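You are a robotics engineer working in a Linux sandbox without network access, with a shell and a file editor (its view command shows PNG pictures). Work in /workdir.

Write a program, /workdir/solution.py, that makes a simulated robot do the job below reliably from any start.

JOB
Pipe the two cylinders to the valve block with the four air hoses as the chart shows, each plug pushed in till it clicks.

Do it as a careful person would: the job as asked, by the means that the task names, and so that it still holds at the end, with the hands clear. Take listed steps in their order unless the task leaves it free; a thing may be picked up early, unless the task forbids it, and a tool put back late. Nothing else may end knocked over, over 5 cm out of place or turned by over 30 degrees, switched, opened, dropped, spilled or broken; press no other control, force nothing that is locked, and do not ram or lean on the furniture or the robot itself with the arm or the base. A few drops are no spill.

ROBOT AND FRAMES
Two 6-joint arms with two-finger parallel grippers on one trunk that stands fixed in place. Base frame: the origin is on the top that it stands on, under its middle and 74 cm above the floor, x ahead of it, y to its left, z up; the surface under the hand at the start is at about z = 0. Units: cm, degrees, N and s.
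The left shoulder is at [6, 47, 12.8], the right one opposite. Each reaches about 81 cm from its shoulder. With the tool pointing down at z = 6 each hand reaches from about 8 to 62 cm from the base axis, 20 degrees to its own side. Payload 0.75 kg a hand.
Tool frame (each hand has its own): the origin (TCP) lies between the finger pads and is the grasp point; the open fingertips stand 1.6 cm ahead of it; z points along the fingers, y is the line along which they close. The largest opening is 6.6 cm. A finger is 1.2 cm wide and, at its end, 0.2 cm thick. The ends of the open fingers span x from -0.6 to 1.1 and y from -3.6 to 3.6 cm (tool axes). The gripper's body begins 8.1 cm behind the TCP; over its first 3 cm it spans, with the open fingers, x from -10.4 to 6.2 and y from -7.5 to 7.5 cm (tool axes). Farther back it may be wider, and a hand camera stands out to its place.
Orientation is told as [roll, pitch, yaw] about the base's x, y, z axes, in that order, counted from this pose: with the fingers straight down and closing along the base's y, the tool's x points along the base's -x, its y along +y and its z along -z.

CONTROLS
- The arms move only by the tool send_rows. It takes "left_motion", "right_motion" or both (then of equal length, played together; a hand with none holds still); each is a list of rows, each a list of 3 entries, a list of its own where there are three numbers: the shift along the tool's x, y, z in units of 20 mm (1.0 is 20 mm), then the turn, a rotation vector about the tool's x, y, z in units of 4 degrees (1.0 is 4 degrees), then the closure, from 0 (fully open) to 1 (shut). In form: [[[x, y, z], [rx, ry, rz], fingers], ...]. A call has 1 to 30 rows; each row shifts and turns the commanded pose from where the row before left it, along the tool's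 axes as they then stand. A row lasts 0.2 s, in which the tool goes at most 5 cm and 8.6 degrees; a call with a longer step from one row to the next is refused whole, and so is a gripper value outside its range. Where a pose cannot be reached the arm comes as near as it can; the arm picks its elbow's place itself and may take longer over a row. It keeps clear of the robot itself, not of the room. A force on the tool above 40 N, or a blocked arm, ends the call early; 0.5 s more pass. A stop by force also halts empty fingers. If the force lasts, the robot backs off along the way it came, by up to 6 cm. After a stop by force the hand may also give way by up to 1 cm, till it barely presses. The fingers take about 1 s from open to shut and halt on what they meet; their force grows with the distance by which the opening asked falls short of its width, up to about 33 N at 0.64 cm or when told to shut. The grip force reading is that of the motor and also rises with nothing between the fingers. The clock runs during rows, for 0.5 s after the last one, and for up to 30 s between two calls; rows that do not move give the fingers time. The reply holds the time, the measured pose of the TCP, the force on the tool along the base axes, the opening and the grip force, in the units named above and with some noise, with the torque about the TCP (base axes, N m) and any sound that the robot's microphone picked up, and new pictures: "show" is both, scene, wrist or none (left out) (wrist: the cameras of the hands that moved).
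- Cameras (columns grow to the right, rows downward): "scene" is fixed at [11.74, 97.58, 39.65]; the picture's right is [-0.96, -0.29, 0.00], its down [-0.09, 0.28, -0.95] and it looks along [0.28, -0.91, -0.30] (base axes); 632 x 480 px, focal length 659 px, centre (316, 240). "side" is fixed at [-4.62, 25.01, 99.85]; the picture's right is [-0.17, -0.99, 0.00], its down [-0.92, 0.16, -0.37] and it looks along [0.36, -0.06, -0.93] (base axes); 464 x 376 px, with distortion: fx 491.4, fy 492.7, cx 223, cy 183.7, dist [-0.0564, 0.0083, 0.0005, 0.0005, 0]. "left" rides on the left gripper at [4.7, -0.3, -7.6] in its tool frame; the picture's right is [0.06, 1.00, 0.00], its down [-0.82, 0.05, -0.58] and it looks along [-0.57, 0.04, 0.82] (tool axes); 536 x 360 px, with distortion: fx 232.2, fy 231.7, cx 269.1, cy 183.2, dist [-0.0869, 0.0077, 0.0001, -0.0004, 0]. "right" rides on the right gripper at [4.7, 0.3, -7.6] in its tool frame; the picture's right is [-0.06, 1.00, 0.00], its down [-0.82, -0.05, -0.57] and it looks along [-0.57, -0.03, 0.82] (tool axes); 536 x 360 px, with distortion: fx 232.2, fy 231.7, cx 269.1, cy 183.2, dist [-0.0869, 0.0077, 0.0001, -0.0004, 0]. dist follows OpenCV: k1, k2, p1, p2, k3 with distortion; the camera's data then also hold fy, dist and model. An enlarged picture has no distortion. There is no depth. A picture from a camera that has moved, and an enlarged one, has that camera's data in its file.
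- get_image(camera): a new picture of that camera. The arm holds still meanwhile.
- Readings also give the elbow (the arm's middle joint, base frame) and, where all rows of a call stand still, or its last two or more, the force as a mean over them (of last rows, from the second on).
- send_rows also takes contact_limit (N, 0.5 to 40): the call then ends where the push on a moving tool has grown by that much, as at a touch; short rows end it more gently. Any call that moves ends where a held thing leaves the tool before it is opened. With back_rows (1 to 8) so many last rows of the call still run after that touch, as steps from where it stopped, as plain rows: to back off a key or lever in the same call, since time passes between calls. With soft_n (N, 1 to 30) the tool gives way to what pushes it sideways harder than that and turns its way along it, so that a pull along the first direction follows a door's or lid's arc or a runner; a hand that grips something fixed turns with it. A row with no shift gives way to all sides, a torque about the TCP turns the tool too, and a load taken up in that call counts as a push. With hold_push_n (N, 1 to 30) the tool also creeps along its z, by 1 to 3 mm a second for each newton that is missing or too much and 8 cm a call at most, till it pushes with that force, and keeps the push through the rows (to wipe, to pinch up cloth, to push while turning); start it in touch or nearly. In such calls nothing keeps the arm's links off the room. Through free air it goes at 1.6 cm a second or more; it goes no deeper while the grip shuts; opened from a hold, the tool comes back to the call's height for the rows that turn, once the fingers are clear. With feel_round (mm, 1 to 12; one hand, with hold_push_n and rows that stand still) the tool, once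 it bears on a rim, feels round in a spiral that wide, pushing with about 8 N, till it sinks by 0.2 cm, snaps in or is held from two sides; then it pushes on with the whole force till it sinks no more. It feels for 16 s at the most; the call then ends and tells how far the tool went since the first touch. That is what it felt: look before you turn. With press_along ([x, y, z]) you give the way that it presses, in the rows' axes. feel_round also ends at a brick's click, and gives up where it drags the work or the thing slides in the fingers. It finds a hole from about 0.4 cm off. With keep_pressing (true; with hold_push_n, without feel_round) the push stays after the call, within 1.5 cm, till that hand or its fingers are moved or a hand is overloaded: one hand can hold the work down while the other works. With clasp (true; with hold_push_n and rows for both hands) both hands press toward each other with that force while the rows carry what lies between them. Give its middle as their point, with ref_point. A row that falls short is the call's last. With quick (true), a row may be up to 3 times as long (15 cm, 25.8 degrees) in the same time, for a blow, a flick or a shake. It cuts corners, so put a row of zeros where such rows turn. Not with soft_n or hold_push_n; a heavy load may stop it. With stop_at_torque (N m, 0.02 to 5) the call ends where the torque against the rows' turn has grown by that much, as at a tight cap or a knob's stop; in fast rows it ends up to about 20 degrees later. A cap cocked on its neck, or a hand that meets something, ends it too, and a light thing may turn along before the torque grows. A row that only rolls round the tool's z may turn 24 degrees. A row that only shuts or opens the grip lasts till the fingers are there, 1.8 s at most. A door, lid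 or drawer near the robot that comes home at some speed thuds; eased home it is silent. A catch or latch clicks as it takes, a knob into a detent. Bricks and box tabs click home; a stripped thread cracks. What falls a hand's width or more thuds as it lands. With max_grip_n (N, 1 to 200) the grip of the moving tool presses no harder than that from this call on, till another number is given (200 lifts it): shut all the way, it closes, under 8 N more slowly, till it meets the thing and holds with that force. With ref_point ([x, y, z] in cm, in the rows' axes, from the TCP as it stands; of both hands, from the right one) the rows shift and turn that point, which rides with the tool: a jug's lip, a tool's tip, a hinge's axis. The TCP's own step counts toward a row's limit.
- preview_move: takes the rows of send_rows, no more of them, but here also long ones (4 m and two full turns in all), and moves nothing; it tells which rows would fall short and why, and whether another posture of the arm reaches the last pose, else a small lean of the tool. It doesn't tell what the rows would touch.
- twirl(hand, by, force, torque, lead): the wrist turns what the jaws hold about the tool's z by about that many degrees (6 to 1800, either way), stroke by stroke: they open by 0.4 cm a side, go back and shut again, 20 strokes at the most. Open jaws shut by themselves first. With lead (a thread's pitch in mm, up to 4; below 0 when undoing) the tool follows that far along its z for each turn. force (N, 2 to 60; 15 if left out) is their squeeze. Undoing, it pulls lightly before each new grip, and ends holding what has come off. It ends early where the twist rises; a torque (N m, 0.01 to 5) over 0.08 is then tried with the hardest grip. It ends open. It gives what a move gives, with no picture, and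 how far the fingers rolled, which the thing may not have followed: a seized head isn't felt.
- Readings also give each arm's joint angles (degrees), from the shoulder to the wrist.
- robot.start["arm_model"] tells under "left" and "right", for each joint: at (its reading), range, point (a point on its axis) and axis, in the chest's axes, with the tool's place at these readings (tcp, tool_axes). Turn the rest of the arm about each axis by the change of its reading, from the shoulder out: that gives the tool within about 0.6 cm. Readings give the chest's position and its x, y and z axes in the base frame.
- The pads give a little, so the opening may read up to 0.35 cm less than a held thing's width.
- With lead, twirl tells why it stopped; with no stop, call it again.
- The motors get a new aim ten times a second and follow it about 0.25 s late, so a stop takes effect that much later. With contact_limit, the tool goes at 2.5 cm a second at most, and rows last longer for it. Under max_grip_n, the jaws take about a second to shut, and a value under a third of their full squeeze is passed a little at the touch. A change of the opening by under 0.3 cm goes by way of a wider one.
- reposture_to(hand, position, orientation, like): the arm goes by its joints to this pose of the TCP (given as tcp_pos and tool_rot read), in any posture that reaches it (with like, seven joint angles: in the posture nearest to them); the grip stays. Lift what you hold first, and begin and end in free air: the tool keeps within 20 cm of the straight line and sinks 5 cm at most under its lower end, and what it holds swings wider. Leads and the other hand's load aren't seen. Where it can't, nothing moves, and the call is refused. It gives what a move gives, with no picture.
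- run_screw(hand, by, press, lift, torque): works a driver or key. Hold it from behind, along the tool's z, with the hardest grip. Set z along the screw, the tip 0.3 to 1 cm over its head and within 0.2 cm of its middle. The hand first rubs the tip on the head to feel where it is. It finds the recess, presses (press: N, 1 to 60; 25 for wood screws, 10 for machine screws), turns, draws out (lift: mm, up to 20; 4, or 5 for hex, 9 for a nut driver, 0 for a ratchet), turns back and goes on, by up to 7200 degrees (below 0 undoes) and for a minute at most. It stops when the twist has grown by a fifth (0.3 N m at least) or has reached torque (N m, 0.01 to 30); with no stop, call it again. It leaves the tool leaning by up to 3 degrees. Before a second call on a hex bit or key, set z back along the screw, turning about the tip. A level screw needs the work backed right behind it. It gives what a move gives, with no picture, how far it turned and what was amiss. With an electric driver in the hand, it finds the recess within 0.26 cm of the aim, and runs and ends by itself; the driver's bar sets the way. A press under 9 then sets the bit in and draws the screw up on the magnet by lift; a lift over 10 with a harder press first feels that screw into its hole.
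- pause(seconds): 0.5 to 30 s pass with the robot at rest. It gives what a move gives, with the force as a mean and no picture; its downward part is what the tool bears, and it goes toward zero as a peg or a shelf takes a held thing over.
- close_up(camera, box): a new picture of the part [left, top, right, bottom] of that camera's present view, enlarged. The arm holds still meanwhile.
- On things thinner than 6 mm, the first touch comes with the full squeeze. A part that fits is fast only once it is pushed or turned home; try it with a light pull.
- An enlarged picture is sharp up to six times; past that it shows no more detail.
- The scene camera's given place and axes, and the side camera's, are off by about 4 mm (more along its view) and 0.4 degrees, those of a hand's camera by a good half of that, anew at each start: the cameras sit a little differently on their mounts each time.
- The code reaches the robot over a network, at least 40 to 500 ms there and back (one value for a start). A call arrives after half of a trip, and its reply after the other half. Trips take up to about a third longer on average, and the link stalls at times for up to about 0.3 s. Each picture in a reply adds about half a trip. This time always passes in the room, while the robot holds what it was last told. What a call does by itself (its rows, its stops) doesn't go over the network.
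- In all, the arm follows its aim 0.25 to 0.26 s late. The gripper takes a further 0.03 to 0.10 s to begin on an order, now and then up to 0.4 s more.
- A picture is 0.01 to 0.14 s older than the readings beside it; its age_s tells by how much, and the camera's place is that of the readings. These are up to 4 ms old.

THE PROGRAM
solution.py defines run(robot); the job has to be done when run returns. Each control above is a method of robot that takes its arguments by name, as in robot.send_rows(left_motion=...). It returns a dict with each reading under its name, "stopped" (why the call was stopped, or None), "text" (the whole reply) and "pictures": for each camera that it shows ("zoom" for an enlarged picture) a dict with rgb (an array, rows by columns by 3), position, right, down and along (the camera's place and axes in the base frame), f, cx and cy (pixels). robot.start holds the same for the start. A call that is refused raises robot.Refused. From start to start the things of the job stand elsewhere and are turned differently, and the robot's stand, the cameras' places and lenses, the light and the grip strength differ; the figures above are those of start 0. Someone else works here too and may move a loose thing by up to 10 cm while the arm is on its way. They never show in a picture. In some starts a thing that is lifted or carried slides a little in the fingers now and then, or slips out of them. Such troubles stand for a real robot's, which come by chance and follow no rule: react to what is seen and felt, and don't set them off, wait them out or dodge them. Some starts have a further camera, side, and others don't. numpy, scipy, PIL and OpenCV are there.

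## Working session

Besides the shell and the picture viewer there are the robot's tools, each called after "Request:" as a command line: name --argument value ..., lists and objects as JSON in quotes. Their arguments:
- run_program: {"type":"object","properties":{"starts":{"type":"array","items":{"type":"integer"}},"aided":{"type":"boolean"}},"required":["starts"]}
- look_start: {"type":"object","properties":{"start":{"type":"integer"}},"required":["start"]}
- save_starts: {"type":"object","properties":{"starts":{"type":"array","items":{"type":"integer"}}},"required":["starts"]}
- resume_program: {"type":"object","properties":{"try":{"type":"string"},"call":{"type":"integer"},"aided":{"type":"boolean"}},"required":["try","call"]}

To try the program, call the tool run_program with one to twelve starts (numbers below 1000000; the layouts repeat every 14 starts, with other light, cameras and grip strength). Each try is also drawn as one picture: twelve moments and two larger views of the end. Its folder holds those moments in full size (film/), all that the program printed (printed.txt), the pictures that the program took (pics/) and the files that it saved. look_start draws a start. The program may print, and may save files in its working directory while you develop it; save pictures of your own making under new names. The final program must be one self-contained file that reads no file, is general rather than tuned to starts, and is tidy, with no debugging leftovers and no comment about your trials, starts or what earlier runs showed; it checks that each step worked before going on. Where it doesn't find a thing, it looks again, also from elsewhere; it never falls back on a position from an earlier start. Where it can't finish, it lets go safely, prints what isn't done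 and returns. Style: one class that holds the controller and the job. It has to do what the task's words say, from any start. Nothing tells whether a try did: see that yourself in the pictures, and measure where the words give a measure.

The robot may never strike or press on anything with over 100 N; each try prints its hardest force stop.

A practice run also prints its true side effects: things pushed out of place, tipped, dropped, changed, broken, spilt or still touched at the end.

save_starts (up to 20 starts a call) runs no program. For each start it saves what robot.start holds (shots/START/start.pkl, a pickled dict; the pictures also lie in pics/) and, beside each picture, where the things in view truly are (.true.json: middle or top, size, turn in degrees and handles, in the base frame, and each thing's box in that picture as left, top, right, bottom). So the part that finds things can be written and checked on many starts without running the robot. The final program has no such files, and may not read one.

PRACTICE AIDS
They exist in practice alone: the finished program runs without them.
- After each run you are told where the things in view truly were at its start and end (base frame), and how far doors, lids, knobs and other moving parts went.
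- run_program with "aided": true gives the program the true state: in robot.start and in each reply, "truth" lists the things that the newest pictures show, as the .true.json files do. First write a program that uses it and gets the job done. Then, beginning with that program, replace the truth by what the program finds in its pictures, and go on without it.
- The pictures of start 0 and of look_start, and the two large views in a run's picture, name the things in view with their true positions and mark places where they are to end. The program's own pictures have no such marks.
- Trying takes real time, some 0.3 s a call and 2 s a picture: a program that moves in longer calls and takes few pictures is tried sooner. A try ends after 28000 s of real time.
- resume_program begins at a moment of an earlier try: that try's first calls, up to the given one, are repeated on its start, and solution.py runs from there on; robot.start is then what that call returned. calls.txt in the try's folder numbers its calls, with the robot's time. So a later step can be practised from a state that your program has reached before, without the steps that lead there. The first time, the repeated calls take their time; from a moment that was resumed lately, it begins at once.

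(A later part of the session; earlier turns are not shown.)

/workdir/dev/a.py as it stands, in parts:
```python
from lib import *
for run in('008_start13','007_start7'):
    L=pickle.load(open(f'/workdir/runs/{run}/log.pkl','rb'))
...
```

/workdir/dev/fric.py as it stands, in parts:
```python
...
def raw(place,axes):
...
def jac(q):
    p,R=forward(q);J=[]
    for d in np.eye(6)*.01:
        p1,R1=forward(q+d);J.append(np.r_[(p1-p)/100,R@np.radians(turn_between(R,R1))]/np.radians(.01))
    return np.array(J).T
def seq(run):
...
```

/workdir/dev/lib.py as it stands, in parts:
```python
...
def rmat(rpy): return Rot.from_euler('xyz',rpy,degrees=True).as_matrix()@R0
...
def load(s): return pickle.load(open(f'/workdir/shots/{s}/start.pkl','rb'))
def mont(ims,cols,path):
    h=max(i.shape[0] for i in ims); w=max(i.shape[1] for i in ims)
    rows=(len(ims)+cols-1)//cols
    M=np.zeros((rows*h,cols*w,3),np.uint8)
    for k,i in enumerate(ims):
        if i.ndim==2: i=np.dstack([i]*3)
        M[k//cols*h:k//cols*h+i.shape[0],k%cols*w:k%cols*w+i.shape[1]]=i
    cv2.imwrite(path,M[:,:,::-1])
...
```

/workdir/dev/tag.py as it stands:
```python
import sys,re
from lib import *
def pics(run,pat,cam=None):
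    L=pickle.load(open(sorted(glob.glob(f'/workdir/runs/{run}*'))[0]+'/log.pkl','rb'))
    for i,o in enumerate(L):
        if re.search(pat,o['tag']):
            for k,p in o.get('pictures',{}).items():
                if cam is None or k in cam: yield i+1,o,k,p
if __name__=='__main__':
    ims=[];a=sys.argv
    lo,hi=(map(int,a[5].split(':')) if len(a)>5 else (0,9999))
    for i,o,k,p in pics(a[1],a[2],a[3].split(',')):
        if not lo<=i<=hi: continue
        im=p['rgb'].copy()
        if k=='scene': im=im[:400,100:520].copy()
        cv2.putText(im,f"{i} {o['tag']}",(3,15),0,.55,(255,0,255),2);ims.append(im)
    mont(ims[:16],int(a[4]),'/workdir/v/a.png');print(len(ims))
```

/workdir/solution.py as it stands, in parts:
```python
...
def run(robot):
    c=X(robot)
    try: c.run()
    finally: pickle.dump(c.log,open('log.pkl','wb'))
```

```bash
cd /workdir/dev; python - <<'E'
from fric import *
for run in('013_start0','013_start10'):
    S=seq(run);print(run)
    for tag in('pause','zero'): print(tag,np.array([q-S[2][1] for t,q,e,d,tau in S if t==tag][:4]).round(2).tolist())
    for j in range(6):
        i=[k for k,s in enumerate(S) if s[0]==f'j{j}'];q=np.array([S[k][1]-S[i[0]-1][1] for k in i])
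        print(j,'q  ',' '.join('%5.2f'%v for v in q[:,j]),' others',abs(np.delete(q,j,1)).max(0))
        print(j,'e  ',' '.join('%5.2f'%S[k][2][j] for k in i))
        print(j,'tau',' '.join('%5.2f'%S[k][4][j] for k in i))
    for s in S[-7:]: print(s[0],s[1],s[2])
E
```

```text
013_start0
pause [[-0.0, 0.01, 0.1, -0.15, -0.07, -0.02], [0.04, 0.04, 0.15, -0.22, -0.04, 0.06], [0.03, 0.06, 0.16, -0.09, -0.06, -0.08], [-0.01, 0.04, 0.29, -0.27, -0.19, 0.07]]
zero [[0.03, 0.09, 0.28, -0.26, -0.07, 0.1], [-0.0, 0.07, 0.34, -0.36, -0.19, 0.14], [-0.01, 0.05, 0.32, -0.17, -0.22, -0.03], [0.02, 0.14, 0.27, -0.17, -0.11, 0.01]]
0 q    0.14  0.55  0.74  0.96  1.13  1.55  1.44  1.07  0.84  0.66  0.38  0.07 -0.17 -0.24 -0.67 -0.70 -0.26 -0.12  0.29  0.37  others [0.19 0.3  0.73 0.67 0.66]
0 e    0.18  0.01  0.07  0.11  0.19  0.02 -0.13 -0.01 -0.03 -0.10 -0.07 -0.00 -0.01 -0.19 -0.02  0.27  0.07  0.19  0.03  0.20
0 tau -0.56 -0.06  0.27  0.05 -0.41 -0.11  0.60  0.12  0.15  0.39 -0.25  0.49  0.21  0.53  0.19  0.05 -0.33 -0.19 -0.27 -0.03
1 q   -0.05  0.33  0.38  0.57  0.79  1.10  1.18  1.19  1.19  1.20  0.91  0.81  0.78  0.56  0.36  0.37  0.37  0.32  0.35  0.35  others [0.3  0.12 0.34 0.67 0.63]
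1 e   -0.02 -0.14  0.06  0.12  0.14  0.09 -0.24 -0.50 -0.75 -1.01 -0.97 -1.12 -1.34 -1.37 -1.42 -1.18 -0.93 -0.63 -0.41 -0.16
1 tau -0.61 -0.56 -0.60 -0.57 -0.55 -0.14 -0.31 -0.17  0.12  1.03  0.84  0.33  1.40  0.72  0.99  0.66  0.70  0.29 -0.36 -0.45
2 q    0.01  0.21  0.31  0.63  0.99  1.10  1.12  1.13  1.16  0.98  0.65  0.48  0.15 -0.21 -0.43 -0.50 -0.45 -0.16  0.13  0.38  others [0.07 0.12 0.8  0.35 0.74]
2 e    0.06  0.11  0.26  0.19  0.08  0.22 -0.05 -0.31 -0.58 -0.66 -0.58 -0.67 -0.58 -0.48 -0.50 -0.18  0.02 -0.02 -0.06 -0.06
2 tau -0.40 -0.35 -1.46 -0.54 -0.77 -0.49  0.28 -0.08  0.42  0.45  1.13  0.67  0.76  1.24  1.40  0.24 -1.02 -0.67 -1.20 -0.69
3 q    0.25  0.42  1.39  1.38  1.42  2.23  1.71  1.62  1.42  0.50  1.15  0.56  0.53  0.03  0.13  0.06 -0.10 -0.04  1.07  0.96  others [0.08 0.11 0.26 0.26 1.29]
3 e    1.44  1.53  0.81  1.07  1.28  0.72  1.00  0.83  0.78  1.45  0.55  0.88  0.66  0.91  0.56  0.88  1.30  1.49  0.63  0.99
3 tau -0.24 -0.23 -0.02  0.08 -0.01 -0.07 -0.13 -0.13 -0.04 -0.17  0.05 -0.15  0.06 -0.10  0.04 -0.03 -0.11 -0.16 -0.05 -0.04
4 q    0.27  0.25  0.75  0.85  0.87  1.65  1.66  1.33  0.77  0.89  0.48  0.48  0.12 -0.13 -0.39 -0.39 -0.42  0.17  0.24  0.12  others [0.11 0.07 0.08 0.36 0.65]
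4 e   -0.36 -0.10 -0.34 -0.19  0.04 -0.49 -0.75 -0.67 -0.36 -0.73 -0.57 -0.82 -0.71 -0.71 -0.70 -0.45 -0.17 -0.51 -0.33  0.04
4 tau -0.05 -0.04  0.13 -0.19 -0.20  0.02  0.37  0.14  0.03  0.09  0.11  0.22  0.26  0.08  0.07  0.12 -0.07 -0.02 -0.19 -0.24
5 q    0.03  0.02 -0.05  0.01  0.98  1.01  1.01  0.98  0.27  0.34 -0.30 -0.18 -0.18 -1.05 -1.05 -1.05 -1.06 -1.02 -0.02  0.07  others [0.08 0.05 0.17 0.74 0.82]
5 e   -0.70 -0.44 -0.12  0.06 -0.65 -0.43 -0.68 -0.90 -0.45 -0.76 -0.37 -0.74 -0.99 -0.37 -0.62 -0.37 -0.12  0.09 -0.65 -0.49
5 tau -0.01 -0.03 -0.06 -0.01  0.02  0.01 -0.07 -0.04 -0.03  0.00 -0.00 -0.02 -0.00  0.00  0.04 -0.04  0.02 -0.03  0.03  0.00
j5 [ 83.76   0.69 122.8  -79.6   41.43 106.14] [-0.12 -0.26 -0.21  1.02 -0.71 -0.49]
pause [ 83.77   0.69 122.82 -79.62  41.45 106.12] [-0.12 -0.26 -0.23  1.04 -0.73 -0.47]
pause [ 83.77   0.69 122.82 -79.62  41.45 106.12] [-0.12 -0.26 -0.23  1.04 -0.73 -0.47]
pause [ 83.77   0.7  122.83 -79.64  41.44 106.15] [-0.12 -0.27 -0.24  1.06 -0.72 -0.5 ]
lim [ 83.77   0.71 122.83 -79.64  41.46 106.1 ] [-0.13 -0.28 -0.23  1.06 -0.74 -0.45]
lim [ 83.77   0.71 122.83 -79.64  41.46 106.1 ] [-0.13 -0.28 -0.23  1.06 -0.74 -0.45]
lim [ 83.77   0.72 122.84 -79.66  41.46 106.13] [-0.13 -0.29 -0.24  1.08 -0.74 -0.48]
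013_start10
pause [[-0.05, 0.18, 0.03, -0.28, -0.14, 0.17], [-0.07, 0.16, 0.14, -0.43, -0.26, 0.28], [-0.05, 0.19, 0.12, -0.43, -0.22, 0.26], [-0.03, 0.24, 0.06, -0.22, -0.14, 0.1]]
zero [[-0.07, 0.21, 0.15, -0.33, -0.26, 0.15], [-0.07, 0.23, 0.21, -0.43, -0.28, 0.28], [-0.03, 0.27, 0.18, -0.39, -0.15, 0.28], [-0.03, 0.28, 0.19, -0.41, -0.16, 0.31]]
0 q    0.08  0.34  0.60  0.96  1.34  1.43  1.45  1.13  1.00  0.77  0.51  0.11 -0.07 -0.42 -0.41 -0.42 -0.40  0.00  0.09  0.34  others [0.36 0.36 0.89 0.39 0.58]
0 e    0.16  0.15  0.13  0.03 -0.10  0.05 -0.22 -0.15 -0.27 -0.28 -0.28 -0.13 -0.20 -0.09 -0.35 -0.09  0.13 -0.02  0.15  0.14
0 tau -0.29 -0.11 -0.49 -0.48 -0.02 -0.70  0.01  0.29 -0.06  0.16  0.30 -0.19  0.29  0.33 -0.18 -0.11 -0.13 -0.69 -0.40 -0.39
1 q    0.01  0.17  0.44  0.61  0.76  1.18  1.19  1.23  1.24  1.18  1.01  0.89  0.42  0.26  0.12  0.09  0.13  0.12  0.10  0.14  others [0.19 0.13 0.53 0.46 0.65]
1 e   -0.06  0.02 -0.00  0.07  0.18  0.01 -0.25 -0.54 -0.80 -0.99 -1.07 -1.20 -0.98 -1.07 -1.18 -0.90 -0.69 -0.43 -0.17  0.05
1 tau -0.87 -0.68 -0.39 -0.69 -0.61 -0.47  0.12  0.13  0.75  0.49  0.94  0.87  0.54  0.90  1.20  0.72  0.21  0.05 -0.23 -0.41
2 q    0.03  0.34  0.38  0.63  0.91  1.20  1.16  1.01  0.97  0.84  0.58  0.39  0.01 -0.28 -0.43 -0.50 -0.54 -0.41 -0.01  0.18  others [0.09 0.32 0.62 0.56 0.75]
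2 e   -0.06 -0.12  0.09  0.09  0.06  0.02 -0.18 -0.29 -0.49 -0.62 -0.61 -0.66 -0.53 -0.49 -0.59 -0.27  0.01  0.14 -0.02  0.05
2 tau -0.38 -0.73 -0.72 -0.84 -0.81 -0.07  0.22  0.46  0.28  0.88  0.76  0.71  0.94  0.94  0.66 -0.84 -0.42 -0.54 -0.57 -0.52
3 q    0.53  0.65  0.52  1.52  1.52  1.53  1.45  1.50  1.08  1.08  0.35  0.22  0.11 -0.29 -0.65 -0.68 -0.64  0.45  0.38  0.48  others [0.1  0.06 0.36 0.17 0.86]
3 e    0.39  0.52  0.90  0.16  0.41  0.65  0.48  0.18  0.35  0.09  0.57  0.44  0.30  0.45  0.56  0.84  1.05  0.21  0.54  0.70
3 tau -0.19 -0.03 -0.20 -0.05  0.01 -0.16 -0.12 -0.04  0.01  0.15 -0.09  0.06  0.01  0.00 -0.17 -0.07 -0.05 -0.02 -0.04  0.12
4 q   -0.13  0.28  0.35  0.19  0.94  0.93  1.04  1.06  0.47  0.48  0.10 -0.01 -0.24 -0.39 -0.64 -0.66 -0.82 -0.52  0.06  0.04  others [0.12 0.07 0.06 0.69 0.42]
4 e   -0.36 -0.52 -0.35  0.07 -0.44 -0.17 -0.54 -0.80 -0.46 -0.73 -0.60 -0.73 -0.75 -0.85 -0.85 -0.59 -0.18 -0.22 -0.55 -0.28
4 tau -0.10  0.10 -0.21 -0.26 -0.03 -0.26 -0.24 -0.08  0.00  0.09 -0.11  0.22  0.05  0.08  0.10 -0.16  0.17  0.00  0.12 -0.10
5 q   -0.01 -0.05  0.17  0.17  0.17  1.27  1.51  0.77  0.41  0.41 -0.61 -0.62 -0.83 -0.61 -0.65 -0.73 -0.69 -0.59 -0.59 -0.38  others [0.04 0.08 0.1  0.63 0.38]
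5 e   -0.22  0.07  0.10  0.35  0.60 -0.25 -0.74 -0.25 -0.14 -0.39  0.38  0.14  0.10 -0.37 -0.58 -0.25 -0.04  0.11  0.36  0.40
5 tau  0.03 -0.01 -0.01 -0.01 -0.03  0.06  0.04 -0.01 -0.02 -0.02 -0.01 -0.04 -0.00  0.03  0.06  0.06  0.01 -0.02 -0.03 -0.07
j5 [ 83.64   0.69 122.3  -79.32  41.23 105.64] [-0.11 -0.24 -0.27  0.34 -0.67  0.4 ]
pause [ 83.67   0.71 122.27 -79.3   41.25 105.69] [-0.15 -0.26 -0.24  0.32 -0.68  0.35]
pause [ 83.68   0.73 122.25 -79.3   41.25 105.69] [-0.15 -0.28 -0.22  0.32 -0.68  0.36]
pause [ 83.65   0.68 122.31 -79.36  41.13 105.73] [-0.12 -0.23 -0.27  0.38 -0.56  0.32]
lim [ 83.65   0.7  122.29 -79.35  41.14 105.72] [-0.13 -0.25 -0.25  0.37 -0.57  0.32]
lim [ 83.65   0.7  122.29 -79.35  41.14 105.72] [-0.13 -0.25 -0.25  0.37 -0.57  0.32]
lim [ 83.65   0.7  122.29 -79.35  41.14 105.72] [-0.13 -0.25 -0.25  0.37 -0.57  0.32]
```

```bash
cd /workdir/dev
python - <<'E'
from fric import *
X=[];Y=[]
for run in('011_start1','011_start10'):
    L=pickle.load(open(f'../runs/{run}/log.pkl','rb'));prev=None
    for i,o in enumerate(L):
        if 'left_tcp_pos' not in o: continue
        m=np.array(o['left_tcp_pos']);M=rmat(o['left_tool_rot']);q=raw(m,M)
        tau=jac(q).T@np.r_[o['left_ft_force'],o['left_wrist_torque']]
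        if o['tag']=='push' and prev is not None:
            p,R=prev[0],prev[1]
            for sh,ro,g in o['args']['left_motion']: p=p+R@np.array(sh)*2
            e=e+raw(p,R)-q
            print(run[-2:],i,'e',e,'tau',tau,o['left_ft_force'],o['left_wrist_torque'])
        else: e=np.zeros(6)
        prev=m,M
E
```

```text
t1 32 e [-0.04  0.4   0.07 -0.32  0.07  0.38] tau [-1.16  0.08  0.67  0.27  0.5   0.05] [1.4, 2.4, 0.0] [-0.03, -0.02, 0.08]
t1 33 e [-0.12  0.68  0.37 -0.21  0.13  0.34] tau [ 0.08 -0.14  0.18  0.07  0.11  0.01] [-0.7, 0.9, 0.4] [0.01, -0.04, 0.08]
t1 34 e [-0.1   0.71  0.84 -0.23  0.16  0.35] tau [-0.01 -1.01 -1.15 -0.24  0.18  0.07] [0.4, -1.6, 1.9] [-0.02, 0.0, 0.11]
t1 35 e [-0.17  0.84  0.73 -0.18  0.2   0.25] tau [ 0.   -0.75 -0.52 -0.08  0.16  0.04] [-0.1, -0.1, 1.6] [0.02, 0.04, 0.06]
t1 36 e [-0.25  0.84  0.81 -0.37  0.15  0.45] tau [-0.02 -0.69 -0.53 -0.1   0.18  0.04] [0.0, -0.2, 1.4] [-0.01, 0.0, 0.06]
t1 37 e [-0.23  0.98  0.82 -0.4   0.12  0.58] tau [ 0.21 -1.75 -0.96 -0.23  0.32  0.02] [-0.7, 0.7, 3.8] [0.02, 0.08, -0.01]
t1 38 e [-0.1   1.1   0.89 -0.29  0.24  0.68] tau [ 0.23 -1.79 -0.74 -0.16  0.31  0.03] [-1.0, 1.5, 4.0] [0.03, 0.13, -0.04]
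t1 39 e [-0.03  1.23  0.95 -0.13  0.09  0.5 ] tau [ 0.04 -2.76 -1.48 -0.4   0.65 -0.03] [-0.5, 1.2, 6.1] [0.08, 0.07, -0.03]
t1 40 e [ 0.04  1.45  0.98 -0.04 -0.03  0.69] tau [ 0.05 -3.69 -2.17 -0.57  0.8   0.01] [-0.3, 1.0, 7.9] [0.02, 0.13, -0.09]
t1 41 e [ 0.17  1.67  1.14 -0.08 -0.13  0.9 ] tau [-0.28 -4.75 -2.13 -0.54  1.38  0.  ] [-0.8, 3.6, 10.4] [0.02, 0.04, -0.01]
t1 42 e [ 0.34  1.79  1.31  0.36 -0.28  0.63] tau [-0.27 -5.27 -3.42 -0.97  1.43 -0.06] [0.6, 0.3, 11.1] [0.03, -0.02, -0.06]
t1 43 e [ 0.49  1.71  1.37  0.59 -0.31  0.34] tau [-0.74 -5.5  -4.49 -1.18  1.51  0.07] [2.8, -2.7, 10.8] [-0.14, -0.01, -0.06]
t1 44 e [ 0.43  1.88  1.31  0.46 -0.41  0.63] tau [-0.46 -6.3  -4.2  -1.13  1.77 -0.03] [1.1, -0.2, 13.2] [0.04, 0.0, -0.01]
t1 80 e [-0.07  0.53  0.07 -0.25  0.36  0.39] tau [-0.01  0.2   0.85  0.15 -0.17  0.03] [-0.6, 2.3, -0.1] [0.03, 0.05, 0.01]
t1 81 e [ 0.    0.78  0.41 -0.08  0.46  0.23] tau [ 0.04 -1.04 -0.92 -0.08  0.22  0.03] [0.1, -0.6, 2.4] [0.12, 0.11, -0.01]
t1 82 e [ 0.03  0.94  0.7  -0.09  0.47  0.16] tau [ 0.21 -1.09 -0.73 -0.1   0.16  0.  ] [-0.4, 0.1, 2.6] [0.13, 0.1, -0.04]
t1 83 e [ 0.14  0.88  0.84 -0.21  0.52  0.34] tau [-0.28 -1.16 -1.04 -0.09  0.36  0.  ] [0.9, -0.6, 2.6] [0.1, 0.1, -0.06]
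t1 84 e [ 0.08  0.92  0.92 -0.46  0.58  0.53] tau [ 0.03 -1.11 -0.94 -0.08  0.22  0.05] [0.2, -0.5, 2.5] [0.09, 0.16, -0.06]
t1 85 e [ 0.06  1.09  0.87 -0.33  0.4   0.45] tau [ 0.14 -1.2  -0.95 -0.1   0.28  0.05] [-0.2, -0.3, 2.6] [0.04, 0.09, -0.01]
t1 86 e [ 0.1   1.16  0.93 -0.36  0.42  0.59] tau [ 0.41 -2.51 -1.13 -0.16  0.47  0.01] [-1.4, 2.1, 5.9] [0.16, 0.12, -0.02]
t1 88 e [-0.13  0.57 -0.01 -0.71  0.08  0.69] tau [-0.1  -2.28  0.6   0.12  0.3  -0.04] [-1.7, 7.2, 6.4] [0.32, 0.14, -0.02]
t1 89 e [-0.05  0.67  0.49 -0.67  0.03  0.77] tau [-0.23 -2.11 -0.98 -0.05  0.59  0.01] [0.1, 1.7, 5.0] [0.15, 0.11, -0.03]
t1 90 e [ 0.02  1.07  0.41 -0.28 -0.21  0.6 ] tau [-0.1  -4.18 -1.07 -0.03  1.06  0.01] [-1.5, 6.2, 10.1] [0.23, 0.14, 0.01]
t1 91 e [ 0.06  1.16  0.72 -0.44 -0.49  0.68] tau [-0.02 -5.21 -3.04 -0.3   1.69  0.01] [-0.6, 2.1, 11.5] [0.11, 0.06, 0.03]
t1 92 e [ 0.12  1.31  0.68 -0.18 -0.54  0.62] tau [-0.17 -5.56 -3.4  -0.34  1.85 -0.04] [-0.1, 1.7, 12.3] [0.17, 0.05, 0.0]
t1 126 e [ 0.07  0.43  0.18 -0.19 -0.02  0.25] tau [ 0.08  0.27  0.52  0.26 -0.03  0.02] [-0.8, 1.2, -0.6] [0.01, 0.0, 0.05]
t1 127 e [ 0.21  0.78  0.39 -0.25  0.03  0.32] tau [-0.21 -0.18  0.49  0.26  0.28  0.05] [-0.3, 2.1, 0.8] [-0.01, 0.02, 0.06]
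t1 128 e [ 0.29  0.81  0.66 -0.09 -0.01  0.31] tau [ 0.01 -0.73 -0.28 -0.06  0.34  0.01] [-0.5, 0.8, 2.4] [0.04, 0.02, 0.07]
t1 129 e [ 0.49  0.74  0.67 -0.15 -0.07  0.36] tau [-0.4  -0.5  -0.27 -0.08  0.37  0.01] [0.9, 0.1, 1.6] [0.03, 0.0, 0.07]
t1 130 e [ 0.66  0.84  0.65 -0.19 -0.06  0.63] tau [-0.24 -1.48 -0.04  0.01  0.82 -0.04] [-0.5, 3.2, 5.2] [0.11, 0.1, 0.02]
10 33 e [ 0.12  0.28  0.13 -0.66  0.08  0.73] tau [-0.38  0.51  0.55  0.15  0.    0.01] [0.3, 0.9, -0.8] [0.01, 0.09, -0.04]
10 34 e [ 0.2   0.64  0.13 -0.65  0.26  0.61] tau [ 0.07 -0.8  -0.05  0.05  0.08  0.04] [-1.1, 1.5, 1.7] [0.01, 0.13, -0.03]
10 35 e [ 0.13  0.69  0.37 -0.64  0.12  0.63] tau [-0.13 -0.45 -0.06  0.06  0.03  0.06] [-0.2, 0.9, 0.9] [-0.04, 0.13, -0.06]
10 36 e [ 0.05  0.67  0.68 -0.91  0.15  0.88] tau [-0.14 -0.95 -0.55 -0.03  0.11  0.07] [0.1, 0.4, 1.8] [-0.03, 0.13, -0.03]
10 37 e [-0.08  0.69  0.74 -0.68  0.07  0.57] tau [-0.09 -1.2  -1.27 -0.22  0.08  0.06] [1.2, -1.3, 2.0] [-0.08, 0.07, -0.06]
10 38 e [-0.23  0.86  0.74 -0.75  0.09  0.75] tau [ 0.42 -1.85 -1.44 -0.26  0.06  0.04] [-0.2, -0.9, 3.4] [-0.01, 0.12, -0.05]
10 39 e [-0.35  0.98  0.78 -0.51 -0.05  0.52] tau [ 0.23 -2.51 -1.78 -0.29  0.27  0.07] [-0.2, -0.4, 4.6] [-0.03, 0.12, -0.01]
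10 40 e [-0.43  1.12  0.89 -0.44  0.01  0.52] tau [-0.16 -3.17 -2.45 -0.41  0.47  0.08] [1.0, -0.8, 5.7] [-0.06, 0.13, -0.05]
10 76 e [-0.05  0.33  0.1  -0.33 -0.07  0.36] tau [-0.54  0.85  0.83  0.29  0.1   0.03] [0.5, 1.1, -1.6] [0.0, 0.03, 0.04]
10 77 e [-0.13  0.63  0.23 -0.18 -0.17  0.09] tau [ 0.65  0.17  0.04  0.05 -0.21  0.01] [-1.2, -0.6, -0.3] [0.03, 0.01, 0.05]
10 78 e [-0.1   0.8   0.52 -0.2  -0.23  0.1 ] tau [-0.17 -0.42 -0.46 -0.11  0.13  0.02] [0.5, -0.6, 0.8] [0.02, -0.03, 0.09]
10 79 e [-0.1   0.94  0.81 -0.29 -0.22  0.27] tau [ 0.14 -0.58 -0.39 -0.06  0.13  0.05] [-0.5, -0.1, 1.1] [-0.01, -0.04, 0.12]
10 80 e [-0.1   0.95  0.72 -0.27 -0.29  0.15] tau [-0.01 -0.7  -0.7  -0.14  0.07  0.06] [0.3, -0.8, 1.3] [-0.02, 0.03, 0.07]
10 81 e [-0.03  1.23  0.46 -0.18 -0.16  0.18] tau [ 0.2  -1.18 -0.78 -0.14  0.22  0.08] [-0.7, -0.1, 2.3] [-0.02, -0.02, 0.15]
10 82 e [-0.02  1.24  0.42 -0.18 -0.19  0.31] tau [-0.13 -1.48  0.11  0.1   0.53  0.01] [-1.7, 3.7, 3.4] [0.05, 0.12, 0.01]
10 83 e [ 0.    1.31  0.76 -0.44 -0.19  0.65] tau [-0.05 -2.08 -0.72 -0.2   0.44 -0.02] [-0.9, 2.2, 4.5] [0.06, 0.15, -0.07]
10 84 e [-0.02  1.5   0.72 -0.09 -0.2   0.49] tau [ 0.38 -2.35 -0.57 -0.12  0.47  0.  ] [-2.4, 3.1, 5.1] [0.05, 0.15, -0.03]
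10 120 e [-0.03 -0.02  0.09 -0.14 -0.02  0.24] tau [ 0.17 -1.21 -0.79 -0.16  0.27  0.03] [-0.7, 0.2, 3.0] [0.01, 0.06, 0.03]
10 121 e [ 0.08  0.06  0.21 -0.06  0.09  0.4 ] tau [ 0.49 -1.22 -0.28 -0.09  0.1  -0.04] [-2.2, 1.4, 3.5] [0.11, 0.2, -0.06]
10 122 e [0.22 0.18 0.39 0.1  0.04 0.07] tau [ 0.27 -1.78 -2.37 -0.57  0.37  0.08] [1.3, -3.1, 3.8] [-0.08, -0.01, 0.05]
10 123 e [0.32 0.57 0.22 0.16 0.17 0.54] tau [-0.52 -3.31 -1.48 -0.3   1.13 -0.03] [-0.7, 3.3, 8.6] [0.09, 0.18, -0.06]
10 125 e [ 0.08  0.79  0.04 -0.71  0.31  1.01] tau [-0.2  -1.5   0.4   0.12  0.6  -0.09] [-2.4, 4.4, 4.6] [0.14, 0.12, -0.04]
10 126 e [ 0.23  0.95  0.57 -0.72  0.2   0.95] tau [ 0.37 -3.16 -1.21 -0.3   0.9  -0.  ] [-3.0, 2.9, 8.4] [0.07, 0.17, -0.03]
10 127 e [ 0.44  1.03  0.82 -0.08 -0.12  0.39] tau [-0.47 -3.54 -1.9  -0.38  1.35  0.04] [-0.3, 2.3, 9.0] [0.01, 0.1, 0.01]
10 128 e [ 0.44  1.24  0.81 -0.09 -0.07  0.63] tau [-0.56 -4.91 -2.56 -0.59  1.86 -0.05] [-0.6, 3.3, 12.7] [0.1, 0.14, -0.05]
10 164 e [ 0.05  0.1   0.04 -0.1  -0.02  0.03] tau [ 0.17 -0.95 -0.5  -0.08  0.19  0.02] [-1.3, 0.7, 3.1] [0.02, 0.13, -0.02]
10 165 e [ 0.2   0.28  0.07  0.22 -0.06 -0.26] tau [ 0.12 -1.64 -1.42 -0.2   0.47  0.07] [-0.5, 0.1, 5.1] [0.0, 0.21, -0.02]
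10 167 e [ 0.02 -0.02  0.7  -0.65 -0.28  0.48] tau [ 0.56 -3.14 -1.67 -0.33  0.85  0.05] [-4.0, 1.9, 9.8] [0.03, 0.24, -0.04]
10 168 e [ 0.32  0.41  0.98 -0.38 -0.31  0.53] tau [ 0.44 -3.98 -3.75 -0.68  1.49  0.06] [-0.6, -1.1, 11.4] [-0.02, 0.12, 0.0]
10 169 e [ 0.47  0.63  1.13 -0.2  -0.71  0.34] tau [-0.19 -5.27 -4.51 -0.68  2.27  0.08] [0.2, 0.6, 15.1] [-0.05, 0.13, -0.02]
10 170 e [ 0.75  0.81  1.4   0.35 -0.92 -0.07] tau [ 0.21 -6.62 -7.09 -1.18  2.92  0.11] [2.6, -3.4, 18.4] [-0.05, 0.15, 0.02]
10 171 e [ 0.89  1.17  1.6  -0.13 -1.12  0.41] tau [-0.28 -6.96 -7.21 -1.14  3.28  0.09] [3.6, -2.4, 19.3] [-0.07, 0.1, -0.01]
10 172 e [ 1.13  1.22  1.86  0.14 -1.44  0.12] tau [-0.54 -7.91 -8.32 -1.24  3.88  0.13] [5.1, -3.0, 21.7] [-0.1, 0.1, 0.03]
10 173 e [ 1.4   1.35  2.09  0.33 -1.73  0.02] tau [ -0.82  -9.02 -10.27  -1.53   4.66   0.11] [8.4, -5.2, 24.3] [-0.1, 0.04, 0.04]
10 229 e [-0.24  0.4   0.02 -0.31 -0.01  0.37] tau [-0.02 -0.85  0.05  0.08  0.24  0.06] [-1.6, 2.0, 2.3] [-0.04, 0.05, 0.02]
10 230 e [-0.13  0.42  0.2  -0.01  0.08  0.05] tau [ 0.48 -0.88 -0.72 -0.14  0.06  0.07] [-1.2, -0.5, 2.2] [-0.04, 0.06, 0.03]
10 231 e [-0.04  0.6   0.24 -0.07  0.15  0.22] tau [ 0.16 -1.7  -1.1  -0.23  0.38  0.01] [-0.8, 0.6, 4.6] [0.03, 0.16, -0.06]
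10 232 e [-0.09  0.66  0.36  0.11 -0.24  0.02] tau [-0.17 -2.33 -1.5  -0.24  0.72  0.06] [-0.3, 1.2, 6.1] [-0.02, 0.16, -0.04]
10 234 e [-0.06  0.85 -0.13 -0.52  0.16  0.76] tau [-0.18 -4.31 -1.85 -0.39  1.56 -0.06] [-2.8, 4.3, 11.9] [0.12, 0.1, -0.01]
10 235 e [ 0.08  1.13  0.21 -0.22  0.11  0.57] tau [-0.15 -5.54 -3.79 -0.83  1.97  0.  ] [-0.7, 1.7, 14.5] [0.02, 0.12, -0.06]
10 236 e [ 0.1   1.5   0.35 -0.25 -0.19  0.66] tau [-0.1  -6.69 -3.91 -0.87  2.46 -0.04] [-2.5, 3.7, 17.8] [0.07, 0.08, -0.04]
10 237 e [ 0.32  1.72  0.57  0.24 -0.44  0.35] tau [-0.8  -7.76 -4.96 -0.99  3.2  -0.02] [-0.4, 3.7, 20.3] [0.03, 0.02, -0.01]
10 238 e [ 0.38  2.02  0.82  0.26 -0.7   0.35] tau [-0.64 -9.32 -6.25 -1.34  3.82 -0.04] [-0.5, 3.3, 24.2] [0.01, -0.03, -0.04]
```

```bash
cd /workdir/dev; python - <<'E'
from tag import *
ims=[]
for r,n in(('008_start13',189),('008_start13',88),('011_start1',70)):
    for i,o,k,p in pics(r,'^(hplug|held)'):
        if i==n: ims.append(cv2.resize(np.clip((p['rgb'][0:330,200:360]/255.)**.7*255,0,255).astype(np.uint8),None,fx=3,fy=3,interpolation=cv2.INTER_CUBIC));print(p['f'],p['cx'],p['cy'])
mont(ims,3,'/workdir/v/a.png')
ims=[]
for r in('008_start13','011_start1','011_start10'):
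    n=0
    for i,o,k,p in pics(r,'^(hring|seat)'):
        n+=1
        if n in(2,3,5,8,9):
            im=p['rgb'].copy();cv2.putText(im,f"{r} {i} {o['tag']}",(3,15),0,.55,(255,0,255),2);ims.append(im)
mont(ims[:12],3,'/workdir/v/b.png')
E
```

```text
624.5 260.7 250.6
624.5 260.7 250.6
624.5 260.7 250.6
```

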